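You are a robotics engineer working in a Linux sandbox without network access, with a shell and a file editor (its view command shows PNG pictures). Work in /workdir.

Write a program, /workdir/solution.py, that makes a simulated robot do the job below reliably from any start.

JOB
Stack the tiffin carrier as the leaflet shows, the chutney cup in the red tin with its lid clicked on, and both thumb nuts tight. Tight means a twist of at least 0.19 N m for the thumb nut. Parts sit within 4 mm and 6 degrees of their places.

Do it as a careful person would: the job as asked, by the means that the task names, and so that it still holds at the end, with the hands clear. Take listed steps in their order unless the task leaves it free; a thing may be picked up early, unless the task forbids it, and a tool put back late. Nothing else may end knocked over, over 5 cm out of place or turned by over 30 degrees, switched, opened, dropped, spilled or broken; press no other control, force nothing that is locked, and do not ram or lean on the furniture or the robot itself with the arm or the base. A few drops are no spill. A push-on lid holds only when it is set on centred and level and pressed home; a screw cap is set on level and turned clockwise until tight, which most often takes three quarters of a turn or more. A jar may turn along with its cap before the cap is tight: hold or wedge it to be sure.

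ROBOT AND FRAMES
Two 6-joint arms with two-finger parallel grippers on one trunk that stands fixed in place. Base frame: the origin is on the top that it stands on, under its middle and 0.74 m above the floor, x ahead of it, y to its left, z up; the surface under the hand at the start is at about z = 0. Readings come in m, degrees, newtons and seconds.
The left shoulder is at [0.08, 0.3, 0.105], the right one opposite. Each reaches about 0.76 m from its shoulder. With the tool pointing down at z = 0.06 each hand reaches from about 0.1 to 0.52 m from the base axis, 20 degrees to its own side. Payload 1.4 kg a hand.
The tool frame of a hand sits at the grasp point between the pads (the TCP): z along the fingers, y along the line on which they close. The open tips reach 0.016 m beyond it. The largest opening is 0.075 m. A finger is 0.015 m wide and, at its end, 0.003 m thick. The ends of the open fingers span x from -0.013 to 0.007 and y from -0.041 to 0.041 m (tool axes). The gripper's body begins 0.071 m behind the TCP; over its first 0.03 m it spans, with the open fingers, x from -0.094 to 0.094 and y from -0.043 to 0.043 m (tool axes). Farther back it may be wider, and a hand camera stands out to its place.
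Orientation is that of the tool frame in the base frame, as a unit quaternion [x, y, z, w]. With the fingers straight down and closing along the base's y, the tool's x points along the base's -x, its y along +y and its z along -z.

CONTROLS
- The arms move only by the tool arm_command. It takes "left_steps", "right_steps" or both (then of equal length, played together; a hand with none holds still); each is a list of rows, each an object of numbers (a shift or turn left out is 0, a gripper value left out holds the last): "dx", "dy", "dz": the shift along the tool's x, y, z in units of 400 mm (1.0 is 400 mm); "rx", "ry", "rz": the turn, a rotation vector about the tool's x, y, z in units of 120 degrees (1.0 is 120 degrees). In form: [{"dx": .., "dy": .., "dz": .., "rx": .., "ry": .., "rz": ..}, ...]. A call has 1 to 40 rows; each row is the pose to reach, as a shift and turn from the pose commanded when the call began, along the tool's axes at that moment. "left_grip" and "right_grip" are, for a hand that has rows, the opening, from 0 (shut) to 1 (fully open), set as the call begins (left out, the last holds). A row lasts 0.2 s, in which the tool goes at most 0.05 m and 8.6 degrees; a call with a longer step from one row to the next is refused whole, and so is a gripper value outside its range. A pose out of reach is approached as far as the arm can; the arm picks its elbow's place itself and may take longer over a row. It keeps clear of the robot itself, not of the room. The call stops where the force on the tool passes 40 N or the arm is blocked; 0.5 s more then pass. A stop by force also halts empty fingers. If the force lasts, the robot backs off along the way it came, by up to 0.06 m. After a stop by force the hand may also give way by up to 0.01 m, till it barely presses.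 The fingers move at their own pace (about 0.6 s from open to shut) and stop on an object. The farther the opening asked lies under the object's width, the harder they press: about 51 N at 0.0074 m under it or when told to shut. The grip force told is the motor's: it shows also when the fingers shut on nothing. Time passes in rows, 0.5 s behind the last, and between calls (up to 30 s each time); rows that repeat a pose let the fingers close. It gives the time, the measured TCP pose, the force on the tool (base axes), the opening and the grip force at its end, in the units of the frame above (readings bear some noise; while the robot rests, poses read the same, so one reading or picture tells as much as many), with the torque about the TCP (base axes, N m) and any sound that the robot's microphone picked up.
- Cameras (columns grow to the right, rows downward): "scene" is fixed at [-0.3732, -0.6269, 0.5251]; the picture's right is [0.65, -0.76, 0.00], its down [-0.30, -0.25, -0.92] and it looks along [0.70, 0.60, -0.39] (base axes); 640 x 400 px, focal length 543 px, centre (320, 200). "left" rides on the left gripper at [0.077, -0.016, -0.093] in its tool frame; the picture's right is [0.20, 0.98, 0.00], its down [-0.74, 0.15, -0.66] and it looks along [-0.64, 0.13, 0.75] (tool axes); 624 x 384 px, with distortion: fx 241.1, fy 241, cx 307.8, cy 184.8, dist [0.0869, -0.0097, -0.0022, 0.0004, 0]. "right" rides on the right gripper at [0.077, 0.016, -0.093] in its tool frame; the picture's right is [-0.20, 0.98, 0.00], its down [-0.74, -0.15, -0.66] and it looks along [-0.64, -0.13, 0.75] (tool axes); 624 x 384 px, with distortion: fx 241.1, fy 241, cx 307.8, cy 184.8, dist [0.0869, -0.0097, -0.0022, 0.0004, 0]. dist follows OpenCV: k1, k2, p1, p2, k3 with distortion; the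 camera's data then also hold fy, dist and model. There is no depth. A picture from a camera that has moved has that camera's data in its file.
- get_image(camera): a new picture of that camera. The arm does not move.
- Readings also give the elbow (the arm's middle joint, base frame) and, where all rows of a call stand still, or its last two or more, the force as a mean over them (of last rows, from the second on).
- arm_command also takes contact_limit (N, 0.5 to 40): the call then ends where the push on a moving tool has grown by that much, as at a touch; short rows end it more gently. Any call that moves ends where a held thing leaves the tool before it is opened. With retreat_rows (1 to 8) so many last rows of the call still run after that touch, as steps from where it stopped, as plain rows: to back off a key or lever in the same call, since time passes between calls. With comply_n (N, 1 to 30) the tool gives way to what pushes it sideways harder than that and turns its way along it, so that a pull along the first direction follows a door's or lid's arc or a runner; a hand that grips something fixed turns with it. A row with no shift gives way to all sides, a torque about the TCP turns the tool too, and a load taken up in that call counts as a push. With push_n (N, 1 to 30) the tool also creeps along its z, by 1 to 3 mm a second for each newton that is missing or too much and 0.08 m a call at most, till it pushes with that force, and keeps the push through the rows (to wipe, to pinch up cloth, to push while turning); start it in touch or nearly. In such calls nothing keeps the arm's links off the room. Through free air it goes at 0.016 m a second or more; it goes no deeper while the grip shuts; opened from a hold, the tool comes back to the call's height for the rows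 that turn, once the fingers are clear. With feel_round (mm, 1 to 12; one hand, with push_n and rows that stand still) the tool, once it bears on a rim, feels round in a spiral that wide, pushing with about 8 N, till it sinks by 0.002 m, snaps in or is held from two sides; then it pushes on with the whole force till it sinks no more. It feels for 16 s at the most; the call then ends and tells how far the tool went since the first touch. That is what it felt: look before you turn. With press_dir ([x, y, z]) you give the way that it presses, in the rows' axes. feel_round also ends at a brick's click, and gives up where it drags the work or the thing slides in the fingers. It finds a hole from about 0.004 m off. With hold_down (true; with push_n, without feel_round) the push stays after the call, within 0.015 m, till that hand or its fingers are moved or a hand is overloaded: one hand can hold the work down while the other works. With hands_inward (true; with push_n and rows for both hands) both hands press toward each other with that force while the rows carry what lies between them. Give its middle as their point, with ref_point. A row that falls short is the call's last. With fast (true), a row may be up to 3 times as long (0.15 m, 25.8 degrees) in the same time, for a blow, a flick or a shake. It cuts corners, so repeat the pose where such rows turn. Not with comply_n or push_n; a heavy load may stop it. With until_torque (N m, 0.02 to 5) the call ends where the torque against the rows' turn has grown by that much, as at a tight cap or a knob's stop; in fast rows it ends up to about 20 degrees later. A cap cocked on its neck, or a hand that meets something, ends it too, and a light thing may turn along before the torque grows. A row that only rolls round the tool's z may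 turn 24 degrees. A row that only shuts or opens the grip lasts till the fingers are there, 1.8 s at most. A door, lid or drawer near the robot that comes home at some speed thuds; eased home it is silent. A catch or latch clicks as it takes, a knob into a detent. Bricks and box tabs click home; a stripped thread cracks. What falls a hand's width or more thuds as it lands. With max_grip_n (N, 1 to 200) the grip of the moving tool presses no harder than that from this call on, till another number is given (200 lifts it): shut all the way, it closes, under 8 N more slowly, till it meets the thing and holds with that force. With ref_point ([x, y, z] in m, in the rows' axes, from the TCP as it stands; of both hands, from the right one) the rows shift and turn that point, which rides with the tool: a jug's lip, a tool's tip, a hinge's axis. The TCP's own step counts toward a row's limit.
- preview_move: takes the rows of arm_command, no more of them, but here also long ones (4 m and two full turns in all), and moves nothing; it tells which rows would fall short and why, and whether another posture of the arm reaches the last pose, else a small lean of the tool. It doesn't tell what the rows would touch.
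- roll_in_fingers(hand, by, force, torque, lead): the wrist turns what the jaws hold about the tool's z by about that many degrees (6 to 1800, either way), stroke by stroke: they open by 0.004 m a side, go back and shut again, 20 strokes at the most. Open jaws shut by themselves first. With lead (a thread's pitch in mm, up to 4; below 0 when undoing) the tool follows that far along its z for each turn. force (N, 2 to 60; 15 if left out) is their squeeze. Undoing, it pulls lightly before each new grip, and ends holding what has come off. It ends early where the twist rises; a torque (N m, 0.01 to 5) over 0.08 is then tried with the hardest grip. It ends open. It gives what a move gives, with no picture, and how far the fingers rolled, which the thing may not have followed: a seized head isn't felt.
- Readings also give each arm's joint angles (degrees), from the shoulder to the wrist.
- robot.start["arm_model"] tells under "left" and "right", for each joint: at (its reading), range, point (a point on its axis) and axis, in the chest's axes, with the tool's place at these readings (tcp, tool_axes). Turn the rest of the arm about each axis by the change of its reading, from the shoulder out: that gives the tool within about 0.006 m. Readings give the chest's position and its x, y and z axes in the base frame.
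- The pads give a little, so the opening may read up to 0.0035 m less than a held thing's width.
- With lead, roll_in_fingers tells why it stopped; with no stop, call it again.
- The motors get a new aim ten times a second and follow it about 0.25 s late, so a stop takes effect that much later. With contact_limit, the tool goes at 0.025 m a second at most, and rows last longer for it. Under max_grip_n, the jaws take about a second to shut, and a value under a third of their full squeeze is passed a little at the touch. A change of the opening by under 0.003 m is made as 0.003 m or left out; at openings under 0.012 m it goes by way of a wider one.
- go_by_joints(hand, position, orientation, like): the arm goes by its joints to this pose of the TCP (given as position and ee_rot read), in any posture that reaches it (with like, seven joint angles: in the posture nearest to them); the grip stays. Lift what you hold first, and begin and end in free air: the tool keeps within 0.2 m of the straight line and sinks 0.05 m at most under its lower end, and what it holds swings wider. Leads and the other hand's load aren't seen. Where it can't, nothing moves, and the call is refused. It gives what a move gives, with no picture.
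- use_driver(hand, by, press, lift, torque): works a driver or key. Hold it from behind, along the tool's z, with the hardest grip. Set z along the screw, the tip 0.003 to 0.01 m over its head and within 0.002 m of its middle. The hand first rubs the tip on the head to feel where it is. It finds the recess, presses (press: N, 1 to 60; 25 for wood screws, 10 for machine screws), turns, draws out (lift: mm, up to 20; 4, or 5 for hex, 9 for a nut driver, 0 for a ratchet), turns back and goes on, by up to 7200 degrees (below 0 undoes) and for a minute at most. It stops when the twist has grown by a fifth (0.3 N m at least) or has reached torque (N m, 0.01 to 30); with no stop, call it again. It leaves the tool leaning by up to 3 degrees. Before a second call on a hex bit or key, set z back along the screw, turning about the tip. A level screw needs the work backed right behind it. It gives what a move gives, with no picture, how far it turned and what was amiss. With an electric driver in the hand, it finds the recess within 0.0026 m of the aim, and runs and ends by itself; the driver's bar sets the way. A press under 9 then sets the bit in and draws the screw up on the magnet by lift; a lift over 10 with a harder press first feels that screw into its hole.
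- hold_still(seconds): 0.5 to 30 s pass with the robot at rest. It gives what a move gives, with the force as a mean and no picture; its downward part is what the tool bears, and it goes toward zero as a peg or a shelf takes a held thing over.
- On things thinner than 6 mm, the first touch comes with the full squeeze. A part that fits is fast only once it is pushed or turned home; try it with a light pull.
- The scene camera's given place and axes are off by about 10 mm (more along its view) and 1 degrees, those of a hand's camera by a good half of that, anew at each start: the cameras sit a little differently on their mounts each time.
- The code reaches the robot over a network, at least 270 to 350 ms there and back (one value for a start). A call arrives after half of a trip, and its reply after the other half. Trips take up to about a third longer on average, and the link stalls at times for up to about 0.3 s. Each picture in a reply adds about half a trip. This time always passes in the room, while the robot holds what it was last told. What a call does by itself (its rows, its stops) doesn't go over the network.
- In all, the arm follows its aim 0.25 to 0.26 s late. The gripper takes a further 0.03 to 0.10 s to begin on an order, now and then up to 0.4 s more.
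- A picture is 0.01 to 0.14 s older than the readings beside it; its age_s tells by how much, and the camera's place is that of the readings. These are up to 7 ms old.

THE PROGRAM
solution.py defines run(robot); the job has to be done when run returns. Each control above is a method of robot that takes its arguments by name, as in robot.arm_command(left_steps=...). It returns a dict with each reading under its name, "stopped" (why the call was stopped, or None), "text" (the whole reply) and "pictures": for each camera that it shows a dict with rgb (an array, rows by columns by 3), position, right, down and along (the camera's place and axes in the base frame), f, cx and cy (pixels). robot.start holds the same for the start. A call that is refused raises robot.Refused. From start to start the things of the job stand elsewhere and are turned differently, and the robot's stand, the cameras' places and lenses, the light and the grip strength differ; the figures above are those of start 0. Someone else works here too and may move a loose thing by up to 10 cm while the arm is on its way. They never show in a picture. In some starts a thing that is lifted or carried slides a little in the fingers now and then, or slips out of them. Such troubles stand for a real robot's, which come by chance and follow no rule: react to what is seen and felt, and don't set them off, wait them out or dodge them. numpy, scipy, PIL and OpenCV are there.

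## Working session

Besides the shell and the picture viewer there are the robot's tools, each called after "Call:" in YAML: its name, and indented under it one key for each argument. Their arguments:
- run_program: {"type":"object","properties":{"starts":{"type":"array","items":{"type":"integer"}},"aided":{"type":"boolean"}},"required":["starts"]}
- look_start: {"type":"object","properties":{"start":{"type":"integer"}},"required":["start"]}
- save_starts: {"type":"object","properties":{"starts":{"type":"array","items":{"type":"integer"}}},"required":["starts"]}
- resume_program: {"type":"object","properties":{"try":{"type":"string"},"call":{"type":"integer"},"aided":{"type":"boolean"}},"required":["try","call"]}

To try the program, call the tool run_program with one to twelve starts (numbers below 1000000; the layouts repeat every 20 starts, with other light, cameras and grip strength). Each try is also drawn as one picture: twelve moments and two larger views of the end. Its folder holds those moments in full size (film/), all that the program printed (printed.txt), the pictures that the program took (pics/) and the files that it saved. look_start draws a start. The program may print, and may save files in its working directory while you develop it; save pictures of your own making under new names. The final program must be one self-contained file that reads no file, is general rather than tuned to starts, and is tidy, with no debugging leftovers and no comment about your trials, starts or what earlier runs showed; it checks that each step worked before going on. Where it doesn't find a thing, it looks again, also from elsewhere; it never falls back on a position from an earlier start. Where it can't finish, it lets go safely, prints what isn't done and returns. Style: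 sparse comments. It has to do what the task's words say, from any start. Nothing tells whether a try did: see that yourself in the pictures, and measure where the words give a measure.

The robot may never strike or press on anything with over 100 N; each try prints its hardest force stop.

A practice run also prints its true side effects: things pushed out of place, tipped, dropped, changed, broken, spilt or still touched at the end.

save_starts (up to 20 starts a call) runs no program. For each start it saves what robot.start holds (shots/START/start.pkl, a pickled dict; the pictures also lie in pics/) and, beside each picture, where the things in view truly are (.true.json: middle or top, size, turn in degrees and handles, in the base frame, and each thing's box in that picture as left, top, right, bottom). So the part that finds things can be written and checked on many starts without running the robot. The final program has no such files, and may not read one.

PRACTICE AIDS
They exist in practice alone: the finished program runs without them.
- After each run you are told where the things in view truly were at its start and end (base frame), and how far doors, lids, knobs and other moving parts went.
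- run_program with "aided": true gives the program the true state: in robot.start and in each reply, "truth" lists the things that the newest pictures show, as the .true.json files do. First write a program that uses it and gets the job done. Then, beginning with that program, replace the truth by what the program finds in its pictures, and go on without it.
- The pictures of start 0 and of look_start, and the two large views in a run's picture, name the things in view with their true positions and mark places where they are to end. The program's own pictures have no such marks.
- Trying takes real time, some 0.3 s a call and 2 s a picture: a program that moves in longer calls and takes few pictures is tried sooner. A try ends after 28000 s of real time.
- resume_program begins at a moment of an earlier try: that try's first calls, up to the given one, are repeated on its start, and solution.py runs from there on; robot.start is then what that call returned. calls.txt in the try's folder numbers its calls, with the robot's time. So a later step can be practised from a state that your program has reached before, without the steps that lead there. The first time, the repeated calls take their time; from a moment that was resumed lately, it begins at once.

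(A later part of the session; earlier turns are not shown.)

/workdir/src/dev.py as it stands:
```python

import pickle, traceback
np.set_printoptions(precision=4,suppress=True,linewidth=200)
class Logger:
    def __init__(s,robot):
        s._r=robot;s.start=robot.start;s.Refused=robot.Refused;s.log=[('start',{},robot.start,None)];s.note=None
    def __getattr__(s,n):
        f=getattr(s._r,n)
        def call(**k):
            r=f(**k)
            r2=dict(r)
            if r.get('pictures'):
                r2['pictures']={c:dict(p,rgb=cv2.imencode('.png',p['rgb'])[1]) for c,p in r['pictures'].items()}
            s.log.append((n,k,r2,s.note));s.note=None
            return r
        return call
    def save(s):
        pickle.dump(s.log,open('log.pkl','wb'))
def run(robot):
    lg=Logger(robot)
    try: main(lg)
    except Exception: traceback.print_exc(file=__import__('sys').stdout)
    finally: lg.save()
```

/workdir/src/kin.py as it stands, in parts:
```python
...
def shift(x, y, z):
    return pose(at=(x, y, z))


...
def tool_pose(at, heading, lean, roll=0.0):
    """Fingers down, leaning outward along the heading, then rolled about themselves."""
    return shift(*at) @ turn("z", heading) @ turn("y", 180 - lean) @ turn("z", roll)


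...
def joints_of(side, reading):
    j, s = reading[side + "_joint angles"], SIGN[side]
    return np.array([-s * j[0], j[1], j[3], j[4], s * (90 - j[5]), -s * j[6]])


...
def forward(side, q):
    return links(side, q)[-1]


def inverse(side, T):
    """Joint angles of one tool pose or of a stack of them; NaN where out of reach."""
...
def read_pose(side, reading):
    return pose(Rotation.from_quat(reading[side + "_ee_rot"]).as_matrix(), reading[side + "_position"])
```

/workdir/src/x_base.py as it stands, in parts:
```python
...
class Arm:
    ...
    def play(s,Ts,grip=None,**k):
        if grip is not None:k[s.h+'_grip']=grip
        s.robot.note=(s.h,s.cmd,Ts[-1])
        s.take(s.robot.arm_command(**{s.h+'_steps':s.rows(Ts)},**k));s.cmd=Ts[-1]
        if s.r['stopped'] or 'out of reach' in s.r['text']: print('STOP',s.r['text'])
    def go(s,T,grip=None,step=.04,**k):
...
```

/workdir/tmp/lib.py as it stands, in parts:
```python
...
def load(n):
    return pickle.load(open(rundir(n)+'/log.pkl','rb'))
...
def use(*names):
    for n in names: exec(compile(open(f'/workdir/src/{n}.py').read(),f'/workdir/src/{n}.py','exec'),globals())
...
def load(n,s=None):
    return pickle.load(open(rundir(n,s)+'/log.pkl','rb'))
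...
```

```bash
cd /workdir && python -c "
exec(open('tmp/lib.py').read());use('kin')
L=load(6,2);h='right';last=None
for n,k,r,note in L[4:]:
    if note: qb=inverse(h,note[2])
    q=joints_of(h,r)
    print(n[:4],(qb-q).round(1),(q-last).round(1) if last is not None else '',((read_pose(h,r)-forward(h,q))[:3,3]*1000).round(1));last=q
" | cut -c1-130
```

```text
arm_ [-0.4 -1.   1.1 -1.3  0.8  0.7]  [0.1 0.1 0.1]
hold [-0.4 -1.   1.1 -1.2  0.8  0.5] [ 0.   0.   0.  -0.1  0.   0.2] [ 0.1 -0.2  0.1]
hold [-0.4 -1.   1.1 -1.2  0.8  0.5] [0. 0. 0. 0. 0. 0.] [ 0.  -0.2  0. ]
hold [-0.4 -0.9  1.  -1.2  0.7  0.5] [ 0.  -0.1  0.1  0.   0.1  0. ] [ 0.4 -0.1 -0.2]
hold [-0.3 -0.9  1.  -1.2  0.7  0.5] [-0.1  0.   0.   0.   0.   0. ] [ 0.4  0.4 -0.4]
arm_ [-0.  -0.5  0.9 -0.6  0.8  0.5] [ 0.1  0.   0.5 -0.2  0.3  0.4] [ 0.6  0.1 -0.2]
arm_ [ 0.2 -0.2  0.6 -0.3  0.9  0.7] [0.2 0.1 0.7 0.1 0.3 0.2] [ 0.2 -0.1 -0.4]
arm_ [0.5 0.2 0.8 0.1 0.9 0.7] [0.1 0.  0.2 0.  0.4 0.4] [ 0.   0.  -0.2]
arm_ [0.4 0.5 1.  0.4 0.9 0.9] [0.5 0.1 0.2 0.1 0.4 0.2] [ 0.3 -0.2 -0.1]
arm_ [0.4 0.9 0.7 0.8 0.8 0.7] [0.4 0.  0.7 0.  0.5 0.6] [-0.   0.  -0.7]
arm_ [0.3 1.2 0.6 1.1 0.8 0.8] [0.5 0.1 0.5 0.1 0.4 0.3] [ 0.   0.1 -0.6]
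arm_ [0.5 1.2 0.5 1.1 0.9 0.6] [0.2 0.4 0.5 0.4 0.3 0.6] [-0.   0.  -0.3]
arm_ [0.1 0.8 0.1 0.5 0.2 0.2] [0.  0.  0.  0.2 0.3 0. ] [ 0.4  0.3 -0.7]
arm_ [-0.2  0.4 -0.4  0.2 -0.1 -0.2] [-0.1  0.   0.1 -0.1 -0.1  0. ] [-0.2 -0.3 -0.4]
arm_ [-0.5 -0.  -0.9 -0.2 -0.5 -0.6] [-0.1  0.   0.1  0.   0.   0. ] [0.3 0.1 0.3]
arm_ [-0.3 -0.4 -0.6 -0.6 -0.6 -0.6] [-0.6  0.  -0.7  0.  -0.3 -0.4] [ 0.2 -0.  -0.3]
arm_ [-0.7 -0.7 -1.  -0.9 -1.  -0.9] [ 0.  -0.1  0.  -0.1  0.  -0.1] [ 0.  -0.4 -0.3]
arm_ [-0.5 -1.  -1.3 -1.  -1.  -1. ] [-0.6 -0.1 -0.1 -0.3 -0.4 -0.3] [ 0.  -0.4 -0.3]
arm_ [-0.4 -1.1 -1.3 -0.9 -0.8 -0.7] [-0.5 -0.3 -0.4 -0.5 -0.6 -0.7] [ 0.1  0.2 -0.5]
arm_ [-0.4 -1.3 -1.  -1.2 -0.8 -0.7] [-0.4 -0.2 -0.7 -0.1 -0.4 -0.4] [ 0.3 -0.6  0. ]
arm_ [0.3 1.3 0.4 1.  1.3 1. ] [2.3 0.4 1.6 0.8 0.9 1.3] [ 0.2 -0.4 -0.2]
hold [0.3 1.3 0.3 0.9 0.9 0.6] [0.  0.  0.1 0.1 0.4 0.4] [ 0.2 -0.1 -0.4]
arm_ [0.1 0.9 0.1 0.4 0.7 0.4] [0.  0.2 0.  0.3 0.  0. ] [ 0.2 -0.3 -0.8]
arm_ [-0.   0.7 -0.1  0.2  0.5  0.2] [-0.1  0.   0.   0.   0.   0. ] [ 0.2 -0.  -0.7]
arm_ [-0.2 -1.2 -0.8 -1.5 -1.2 -1.2] [-2.8 -1.1 -2.3 -1.3 -1.3 -1.6] [ 0.2 -0.1 -0.1]
hold [-0.2 -0.9 -0.5 -1.3 -0.7 -0.9] [ 0.  -0.3 -0.3 -0.2 -0.5 -0.3] [ 0.2 -0.4 -0.3]
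arm_ [-0.1 -0.8 -0.4 -1.1 -0.6 -0.8] [ 0.   0.   0.  -0.1  0.   0. ] [ 0.  -0.2 -0.2]
arm_ [-0.3  1.4 -1.7 -0.4 -1.4 -1.3] [ -9.1  18.5 -18.  -10.  -33.5 -58.8] [ 0.2 -0.1  0. ]
hold [-0.3  1.4 -1.6 -0.4 -1.  -0.7] [ 0.   0.  -0.1  0.  -0.4 -0.6] [ 0.3 -0.4 -0.5]
hold [-0.3  1.4 -1.6 -0.4 -1.  -0.7] [0. 0. 0. 0. 0. 0.] [ 0.3 -0.5 -0.4]
hold [-0.2  1.3 -1.5 -0.4 -1.  -0.7] [-0.1  0.1 -0.1  0.   0.   0. ] [ 0.3  0.4 -0. ]
hold [-0.2  1.3 -1.5 -0.4 -1.  -0.7] [0. 0. 0. 0. 0. 0.] [0.5 0.1 0.3]
arm_ [-0.   1.7 -1.   0.  -0.6 -0.3] [ 0.2  0.  -0.1  0.   0.   0. ] [ 0.2 -0.2 -0.8]
arm_ [ 0.3  1.1 -0.5  0.3 -0.2  0. ] [ 0.1  1.  -0.1  0.1  0.   0.1] [0.  0.  0.4]
arm_ [ 0.5  1.5 -0.1  0.6  0.2  0.4] [0.2 0.  0.  0.1 0.  0. ] [0.4 0.2 0.2]
arm_ [0.5 1.4 0.4 0.8 0.6 0.8] [ 0.4  0.5 -0.1  0.2  0.   0. ] [ 0.4  0.1 -0.2]
arm_ [0.4 1.2 0.9 0.8 0.7 0.9] [ 0.5  0.6 -0.1  0.4  0.3  0.3] [ 0.1  0.4 -0.2]
arm_ [0.4 1.5 0.4 1.1 0.5 0.7] [0.4 0.1 0.9 0.1 0.6 0.6] [-0.1  0.2 -0.4]
arm_ [0.5 1.4 0.3 1.1 0.8 0.7] [0.3 0.5 0.5 0.4 0.1 0.4] [0.6 0.  0.1]
arm_ [ 0.1  1.  -0.2  0.6  0.3  0.2] [0.  0.  0.1 0.1 0.1 0.1] [ 0.1 -0.3 -0.3]
arm_ [-0.1  0.6 -0.6  0.2 -0.1 -0.1] [-0.2  0.   0.   0.   0.  -0.1] [ 0.4  0.2 -0.1]
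arm_ [-0.3  0.2 -0.8 -0.2 -0.5 -0.5] [-0.2  0.  -0.2  0.   0.   0. ] [ 0.4 -0.3 -0.5]
arm_ [-0.5 -0.2 -0.7 -0.5 -0.9 -0.7] [-0.2  0.  -0.5 -0.1  0.  -0.2] [-0.   0.  -0.2]
arm_ [-0.4 -0.5 -0.8 -0.7 -1.1 -0.9] [-0.5 -0.1 -0.3 -0.2 -0.2 -0.2] [ 0.1  0.3 -0.7]
arm_ [-0.4 -0.9 -0.9 -1.  -1.1 -0.9] [-0.4  0.  -0.3 -0.1 -0.4 -0.4] [ 0.1  0.2 -0.2]
arm_ [-0.6 -1.3 -0.8 -1.4 -1.2 -0.7] [-0.2  0.  -0.5  0.  -0.3 -0.6] [ 0.1 -0.5 -0.1]
arm_ [-0.5 -1.6 -1.  -1.1 -1.1 -0.6] [-0.5 -0.1 -0.2 -0.7 -0.5 -0.5] [ 0.1 -0.5  0. ]
```

```bash
cd /workdir && cat > src/x3.py <<'EOF'
def main(robot):
    A=Arm(robot,'right');h='right';rng=np.random.default_rng(0)
    def err(r=None):
        r=r or A.r;return np.r_[inverse(h,A.cmd)-joints_of(h,r),1000*(A.cmd-read_pose(h,r))[:3,3]]
    def show(tag,r=None):
        r=r or A.r;print(f"{tag:10s} t={r['time_s']:6.1f}",err(r).round(1),r[h+'_contact_force'],r['stopped'] or '')
    q0=np.array([-10,10,75,60,15,20.]);A.go(forward(h,q0))
    sg=np.array([1,1,1,-1,1,1])
    plans={'back3':[-1.5,-3,-3,-2,-1,0,0,0,0,0],'slow':[-1.5,-3,-3]+list(np.linspace(-2.5,0,11))+[0,0,0],
      'dither1':[2.5*(1-i/20)*(-1)**i for i in range(20)]+[0,0],'dither2':[x for i in range(14) for x in [2.*(1-i/16)*(-1)**i]*2]+[0,0]}
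    for name,pl in plans.items():
        E=[]
        for i in range(8):
            q=q0+rng.uniform(-.5,.5,6)
            A.play([forward(h,q+sg*a*np.array([.5,1,1,1,1,1])) for a in pl]);E.append(err())
        print(name,'mean',np.mean(E,0).round(2),'sd',np.std(E,0).round(2))
    A.go(forward(h,np.array([0,0,90,75,0,0.])))
    A.go(tool_pose((.12,-.52,.06),-75,20),grip=0);show('above')
    T=A.cmd.copy()
    A.play([shift(0,0,-.01*i)@T for i in range(1,8)],contact_limit=4);show('touch');z=A.now[2,3];print(z)
    A.cmd=A.now.copy()
    show('hold',robot.hold_still(seconds=1))
    A.play([A.cmd]);show('zero')
    A.play([shift(0,0,.03)@A.cmd]);show('up');show('hold',robot.hold_still(seconds=1))
    A.play([shift(0,0,-.025)@A.cmd]);show('down')
    for i in range(7):
        A.play([shift(0,0,-.007)@A.cmd]*3);show('press');print(A.now[2,3])
    A.play([shift(0,0,.03)@A.cmd,shift(0,0,.06)@A.cmd]);show('up')
EOF
cat src/kin.py src/x_base.py src/x3.py src/dev.py > solution.py
```

```text
(no output)
```

Call:
run_program:
  starts: [2]

```text
start 2: the program ran to its end; ended at 60 s after 18 calls; force stops 0; side effects: none; picture: runs/007_start2/film.png
truly, at the start (base frame, m): tiffin frame middle [0.407, 0.02, 0.106], turned -110.0 degrees; green tiffin tin middle [0.442, -0.37, 0.028], turned -86.0 degrees; blue tiffin tin middle [0.298, 0.32, 0.028], turned -95.0 degrees; yellow tiffin tin middle [0.298, -0.192, 0.028], turned -93.0 degrees; red tiffin tin middle [0.442, 0.32, 0.028], turned -84.0 degrees; chutney cup middle [0.478, 0.192, 0.016], turned -63.0 degrees; tiffin lid middle [0.442, -0.192, 0.017], turned -94.0 degrees; tiffin handle middle [0.298, -0.37, 0.025], turned -82.0 degrees; chutney cup lid middle [0.385, 0.185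, 0.009], turned -90.0 degrees; thumb nut middle [0.284, 0.207, 0.011], turned -80.0 degrees; thumb nut middle [0.24, 0.162, 0.011], turned -81.0 degrees; small tiffin tray middle [0.37, 0.275, 0.006], turned -90.0 degrees; large tiffin tray middle [0.37, -0.28, 0.006], turned -90.0 degrees; tiffin leaflet middle [0.64, 0.29, 0.133], turned -90.0 degrees
truly, at the end (base frame, m): tiffin frame middle [0.407, 0.02, 0.106], turned -110.0 degrees; green tiffin tin middle [0.442, -0.37, 0.028], turned -86.0 degrees; blue tiffin tin middle [0.298, 0.32, 0.028], turned -95.0 degrees; yellow tiffin tin middle [0.298, -0.192, 0.028], turned -93.0 degrees; red tiffin tin middle [0.442, 0.32, 0.028], turned -84.0 degrees; chutney cup middle [0.478, 0.192, 0.016], turned -63.0 degrees; tiffin lid middle [0.442, -0.192, 0.017], turned -94.0 degrees; tiffin handle middle [0.298, -0.37, 0.025], turned -82.0 degrees; chutney cup lid middle [0.385, 0.185, 0.009], turned -90.0 degrees; thumb nut middle [0.284, 0.207, 0.011], turned -80.0 degrees; thumb nut middle [0.24, 0.162, 0.011], turned -81.0 degrees; small tiffin tray middle [0.37, 0.275, 0.006], turned -90.0 degrees; tiffin leaflet middle [0.64, 0.29, 0.133], turned -90.0 degrees; large tiffin tray middle [0.37, -0.28, 0.006], turned -90.0 degrees
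back3 mean [ 0.39  0.99  0.45 -0.84  0.85  0.65  4.37  0.11 -7.22] sd [0.05 0.22 0.24 0.17 0.13 0.16 0.9  0.65 0.68]
slow mean [ 0.37  0.97  0.73 -0.93  0.75  0.62  4.12  0.08 -8.67] sd [0.11 0.16 0.26 0.18 0.1  0.12 0.25 0.59 0.55]
Traceback (most recent call last):
  File "solution.py", line 257, in run
    try: main(lg)
         ~~~~^^^^
  File "solution.py", line 223, in main
    A.play([forward(h,q+sg*a*np.array([.5,1,1,1,1,1])) for a in pl]);E.append(err())
    ~~~~~~^^^^^^^^^^^^^^^^^^^^^^^^^^^^^^^^^^^^^^^^^^^^^^^^^^^^^^^^^^
  File "solution.py", line 159, in play
    s.take(s.robot.arm_command(**{s.h+'_steps':s.rows(Ts)},**k));s.cmd=Ts[-1]
           ~~~~~~~~~~~~~~~~~~~^^^^^^^^^^^^^^^^^^^^^^^^^^^^^^^^^
  File "solution.py", line 246, in call
    r=f(**k)
Refused: row 2 steps farther than a row can; nothing moved
```

```bash
cd /workdir && head -8 runs/007_start2/printed.txt
```

```text
back3 mean [ 0.39  0.99  0.45 -0.84  0.85  0.65  4.37  0.11 -7.22] sd [0.05 0.22 0.24 0.17 0.13 0.16 0.9  0.65 0.68]
slow mean [ 0.37  0.97  0.73 -0.93  0.75  0.62  4.12  0.08 -8.67] sd [0.11 0.16 0.26 0.18 0.1  0.12 0.25 0.59 0.55]
Traceback (most recent call last):
  File "solution.py", line 257, in run
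    try: main(lg)
         ~~~~^^^^
  File "solution.py", line 223, in main
    A.play([forward(h,q+sg*a*np.array([.5,1,1,1,1,1])) for a in pl]);E.append(err())
```

```bash
cd /workdir && python - <<'EOF'
s=open('src/x3.py').read()
a=s.index("    plans=");b=s.index("    for name,pl")
s=s[:a]+"""    plans={'dither1':[1.9*(1-i/24)*(-1)**i for i in range(20)]+[0,0],'dither2':[x for i in range(14) for x in [1.8*(1-i/18)*(-1)**i]*2]+[0,0],
      'ramp':[-1.5,-3,-3]+list(np.linspace(-1.2,0,13))+[0,0]}
"""+s[b:]
open('src/x3.py','w').write(s)
EOF
cat src/kin.py src/x_base.py src/x3.py src/dev.py > solution.py
```

```text
(no output)
```

Call:
run_program:
  starts: [2]
  aided: true

```text
start 2: the program ran to its end; ended at 161 s after 41 calls; force stops 0; side effects: none; picture: runs/008_start2/film.png
truly, at the start (base frame, m): tiffin frame middle [0.407, 0.02, 0.106], turned -110.0 degrees; green tiffin tin middle [0.442, -0.37, 0.028], turned -86.0 degrees; blue tiffin tin middle [0.298, 0.32, 0.028], turned -95.0 degrees; yellow tiffin tin middle [0.298, -0.192, 0.028], turned -93.0 degrees; red tiffin tin middle [0.442, 0.32, 0.028], turned -84.0 degrees; chutney cup middle [0.478, 0.192, 0.016], turned -63.0 degrees; tiffin lid middle [0.442, -0.192, 0.017], turned -94.0 degrees; tiffin handle middle [0.298, -0.37, 0.025], turned -82.0 degrees; chutney cup lid middle [0.385, 0.185, 0.009], turned -90.0 degrees; thumb nut middle [0.284, 0.207, 0.011], turned -80.0 degrees; thumb nut middle [0.24, 0.162, 0.011], turned -81.0 degrees; small tiffin tray middle [0.37, 0.275, 0.006], turned -90.0 degrees; large tiffin tray middle [0.37, -0.28, 0.006], turned -90.0 degrees; tiffin leaflet middle [0.64, 0.29, 0.133], turned -90.0 degrees
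truly, at the end (base frame, m): tiffin frame middle [0.407, 0.02, 0.106], turned -110.0 degrees; green tiffin tin middle [0.442, -0.37, 0.028], turned -86.0 degrees; blue tiffin tin middle [0.298, 0.32, 0.028], turned -95.0 degrees; yellow tiffin tin middle [0.298, -0.192, 0.028], turned -93.0 degrees; red tiffin tin middle [0.442, 0.32, 0.028], turned -84.0 degrees; chutney cup middle [0.478, 0.192, 0.016], turned -63.0 degrees; tiffin lid middle [0.442, -0.192, 0.017], turned -94.0 degrees; tiffin handle middle [0.298, -0.37, 0.025], turned -82.0 degrees; chutney cup lid middle [0.385, 0.185, 0.009], turned -90.0 degrees; thumb nut middle [0.284, 0.207, 0.011], turned -80.0 degrees; thumb nut middle [0.24, 0.162, 0.011], turned -81.0 degrees; small tiffin tray middle [0.37, 0.275, 0.006], turned -90.0 degrees; tiffin leaflet middle [0.64, 0.29, 0.133], turned -90.0 degrees; large tiffin tray middle [0.37, -0.28, 0.006], turned -90.0 degrees
e robot's body; short by 0.007 m and 0.0 degrees)
right joints allow a turn about the tool's z of: [130.0, 0.0]
chest position: [-0.0001, -0.0, 0.1051]
chest axes: [[1.0, 0.0, 0.0001], [0.0, 1.0, -0.0004], [-0.0001, 0.0004, 1.0]]
press      t= 157.3 [  0.2   4.2   4.3  -8.2   0.2   0.4   0.1   2.  -29. ] [-1.6, 6.3, 21.4] 
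0.0088
STOP time_s: 158.4
left_position: [0.3984, 0.2934, 0.1105]
left_ee_rot: [-0.004, 1.0, -0.007, -0.004]
left_contact_force: [-0.1, -0.1, 0.6]
left_torque: [0.0, -0.01, 0.03]
left_opening: 0.075
left_grip_force: 0.1
left_joint angles: [0.6, 25.1, 0.0, 77.2, 78.1, 89.2, 1.0]
left_elbow: [0.1918, 0.2991, 0.3439]
right_position: [0.1185, -0.5223, 0.0088]
right_ee_rot: [0.601, 0.78, -0.111, 0.137]
right_contact_force: [-0.2, 6.8, 21.2]
right_torque: [-0.01, 0.01, -0.03]
right_opening: 0.0
right_grip_force: 46.0
right_joint angles: [-74.8, -12.6, 0.0, 143.1, 29.2, 90.7, 0.3]
right_elbow: [0.0499, -0.264, 0.3629]
right hand out of reach, approached as far as the arm can: row 1 (row 1: the arm would meet the robot's body; short by 0.008 m and 0.0 degrees)
right joints allow a turn about the tool's z of: [130.0, 0.0]
chest position: [-0.0001, -0.0, 0.1051]
chest axes: [[1.0, 0.0, 0.0001], [0.0, 1.0, -0.0004], [-0.0001, 0.0004, 1.0]]
press      t= 158.4 [  0.2   5.5   5.3 -10.4   0.2   0.4   0.1   2.  -36. ] [-0.2, 6.8, 21.2] 
0.0088
STOP time_s: 159.4
left_position: [0.3984, 0.2934, 0.1105]
left_ee_rot: [-0.004, 1.0, -0.007, -0.004]
left_contact_force: [-0.2, 0.4, -0.1]
left_torque: [-0.01, -0.02, -0.03]
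left_opening: 0.075
left_grip_force: 0.1
left_joint angles: [0.6, 25.1, 0.0, 77.2, 78.1, 89.2, 1.0]
left_elbow: [0.1918, 0.2991, 0.3439]
right_position: [0.1185, -0.5223, 0.0088]
right_ee_rot: [0.601, 0.78, -0.112, 0.137]
right_contact_force: [-2.3, 6.5, 21.3]
right_torque: [0.0, 0.02, 0.0]
right_opening: 0.0
right_grip_force: 45.9
right_joint angles: [-74.8, -12.7, 0.0, 143.1, 29.2, 90.7, 0.3]
right_elbow: [0.0499, -0.263, 0.363]
right hand out of reach, approached as far as the arm can: row 1 (row 1: the arm would meet the robot's body; short by 0.006 m and 0.0 degrees)
right joints allow a turn about the tool's z of: [130.0, 0.0]
chest position: [-0.0001, -0.0, 0.1051]
chest axes: [[1.0, 0.0, 0.0001], [0.0, 1.0, -0.0004], [-0.0001, 0.0004, 1.0]]
press      t= 159.4 [  0.2   6.9   6.2 -12.6   0.2   0.4   0.1   2.  -43. ] [-2.3, 6.5, 21.3] 
0.0088
up         t= 160.7 [  0.1   1.6   3.9  -3.8   0.1   0.2  -1.9   7.4 -21.5] [0.4, 0.1, -1.7]
```

```bash
cd /workdir && head -3 runs/008_start2/printed.txt
```

```text
dither1 mean [-0.01 -0.12 -0.35  0.01 -0.07 -0.12  0.37 -0.04  3.03] sd [0.07 0.28 0.22 0.19 0.09 0.1  0.68 0.59 2.45]
dither2 mean [-0.02 -0.24 -0.04 -0.15 -0.05 -0.12  0.13  0.06  2.25] sd [0.09 0.14 0.17 0.11 0.1  0.09 0.39 0.44 1.44]
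ramp mean [ 0.38  0.92  0.73 -0.91  0.86  0.63  3.72  0.02 -8.47] sd [0.07 0.23 0.16 0.18 0.13 0.18 0.69 0.36 1.19]
```

```bash
cd /workdir && grep -E "^(above|touch|hold|zero|up|down|press|0\.|right hand)" runs/008_start2/printed.txt | cut -c1-220 | head -30
```

```text
above      t= 140.2 [-0.1 -0.9  0.9 -1.1 -0.9 -0.6  1.6 -0.3  0.2] [0.8, -2.5, 1.1] 
touch      t= 143.8 [ -0.1   2.7   3.1  -5.9  -0.7  -0.3   1.4   0.3 -19.8] [-1.1, 0.9, 2.6] stopped in row 7 (right hand): the force on the tool changed by as much as was asked; the commanded pose now lies on the row's 
0.0098
hold       t= 145.7 [ 0.2 -0.   0.   0.   0.2  0.1  0.3  0.2 -0.1] [0.5, 0.5, 0.8] 
zero       t= 146.7 [ 0.2 -0.   0.   0.   0.2  0.1  0.3  0.2 -0.1] [0.3, 0.6, 0.6] 
up         t= 147.8 [ 0.1 -0.5 -0.8  2.2  0.1  0.2 -0.7  4.1  4.3] [1.4, 0.8, -1.2] 
hold       t= 149.6 [ 0.2 -0.3 -0.7  0.4  0.1  0.2  1.  -2.1  4.5] [0.5, 1.0, -1.9] 
down       t= 150.6 [ 0.2  0.6  0.9 -2.4  0.2  0.3  1.7 -3.1 -4.2] [0.1, -0.1, 0.6] 
press      t= 152.1 [ 0.1  0.6  1.  -1.2  0.2  0.3 -0.2  2.2 -5.8] [0.4, -0.2, 1.9] 
0.0136
press      t= 153.6 [ 0.2  1.1  1.5 -2.2  0.2  0.4  0.1  1.8 -8.5] [-0.1, 2.6, 9.0] 
0.0093
press      t= 155.0 [  0.2   2.    2.5  -4.1   0.2   0.4   0.    2.  -15.3] [-1.9, 4.8, 16.6] 
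0.0091
right hand out of reach, approached as far as the arm can: row 2 (row 2: the arm would meet the robot's body; short by 0.003 m and 0.0 degrees)
press      t= 156.3 [  0.2   3.1   3.3  -6.1   0.2   0.4   0.1   2.  -22. ] [-1.4, 5.8, 21.3] 
0.0088
right hand out of reach, approached as far as the arm can: row 1 (row 1: the arm would meet the robot's body; short by 0.007 m and 0.0 degrees)
press      t= 157.3 [  0.2   4.2   4.3  -8.2   0.2   0.4   0.1   2.  -29. ] [-1.6, 6.3, 21.4] 
0.0088
right hand out of reach, approached as far as the arm can: row 1 (row 1: the arm would meet the robot's body; short by 0.008 m and 0.0 degrees)
press      t= 158.4 [  0.2   5.5   5.3 -10.4   0.2   0.4   0.1   2.  -36. ] [-0.2, 6.8, 21.2] 
0.0088
right hand out of reach, approached as far as the arm can: row 1 (row 1: the arm would meet the robot's body; short by 0.006 m and 0.0 degrees)
press      t= 159.4 [  0.2   6.9   6.2 -12.6   0.2   0.4   0.1   2.  -43. ] [-2.3, 6.5, 21.3] 
0.0088
up         t= 160.7 [  0.1   1.6   3.9  -3.8   0.1   0.2  -1.9   7.4 -21.5] [0.4, 0.1, -1.7] 
```

```bash
cd /workdir && grep -E "^touch" runs/008_start2/printed.txt | cut -c95-; python - <<'EOF'
exec(open('tmp/lib.py').read());use('kin')
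L=load(8,2)
for n,k,r,note in L[27:34]:print(n,r['right_position'],r['right_joint angles'],r['right_contact_force'], [l for l in r['text'].split('\n') if ':' not in l[:22] and 'joints allow' not in l])
L=load(4,2)
for n,k,r,note in L:
    if 'out of reach' in r.get('text','') :print([l for l in r['text'].split('\n') if 'out of reach' in l])
EOF
```

```text
topped in row 7 (right hand): the force on the tool changed by as much as was asked; the commanded pose now lies on the row's line, as far along as the tool got
arm_command [0.1184, -0.5197, 0.0598] [-74.6, -16.4, 0.0, 133.1, 44.4, 91.0, 0.9] [0.8, -2.5, 1.1] []
arm_command [0.1186, -0.5203, 0.0098] [-74.6, -12.8, 0.0, 142.9, 30.0, 90.8, 0.6] [-1.1, 0.9, 2.6] ["stopped in row 7 (right hand): the force on the tool changed by as much as was asked; the commanded pose now lies on the row's line, as far along as the tool got"]
hold_still [0.1183, -0.5205, 0.0099] [-74.8, -12.8, 0.0, 142.9, 29.9, 90.7, 0.6] [0.5, 0.5, 0.8] []
arm_command [0.1183, -0.5205, 0.0099] [-74.8, -12.8, 0.0, 142.9, 29.9, 90.7, 0.6] [0.3, 0.6, 0.6] []
arm_command [0.1193, -0.5244, 0.0355] [-74.7, -15.4, 0.0, 138.6, 36.0, 90.8, 0.5] [1.4, 0.8, -1.2] []
hold_still [0.1176, -0.5182, 0.0353] [-74.8, -15.6, 0.0, 138.5, 37.8, 90.8, 0.5] [0.5, 1.0, -1.9] []
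arm_command [0.1169, -0.5172, 0.019] [-74.8, -14.0, 0.0, 141.2, 33.7, 90.7, 0.4] [0.1, -0.1, 0.6] []
```

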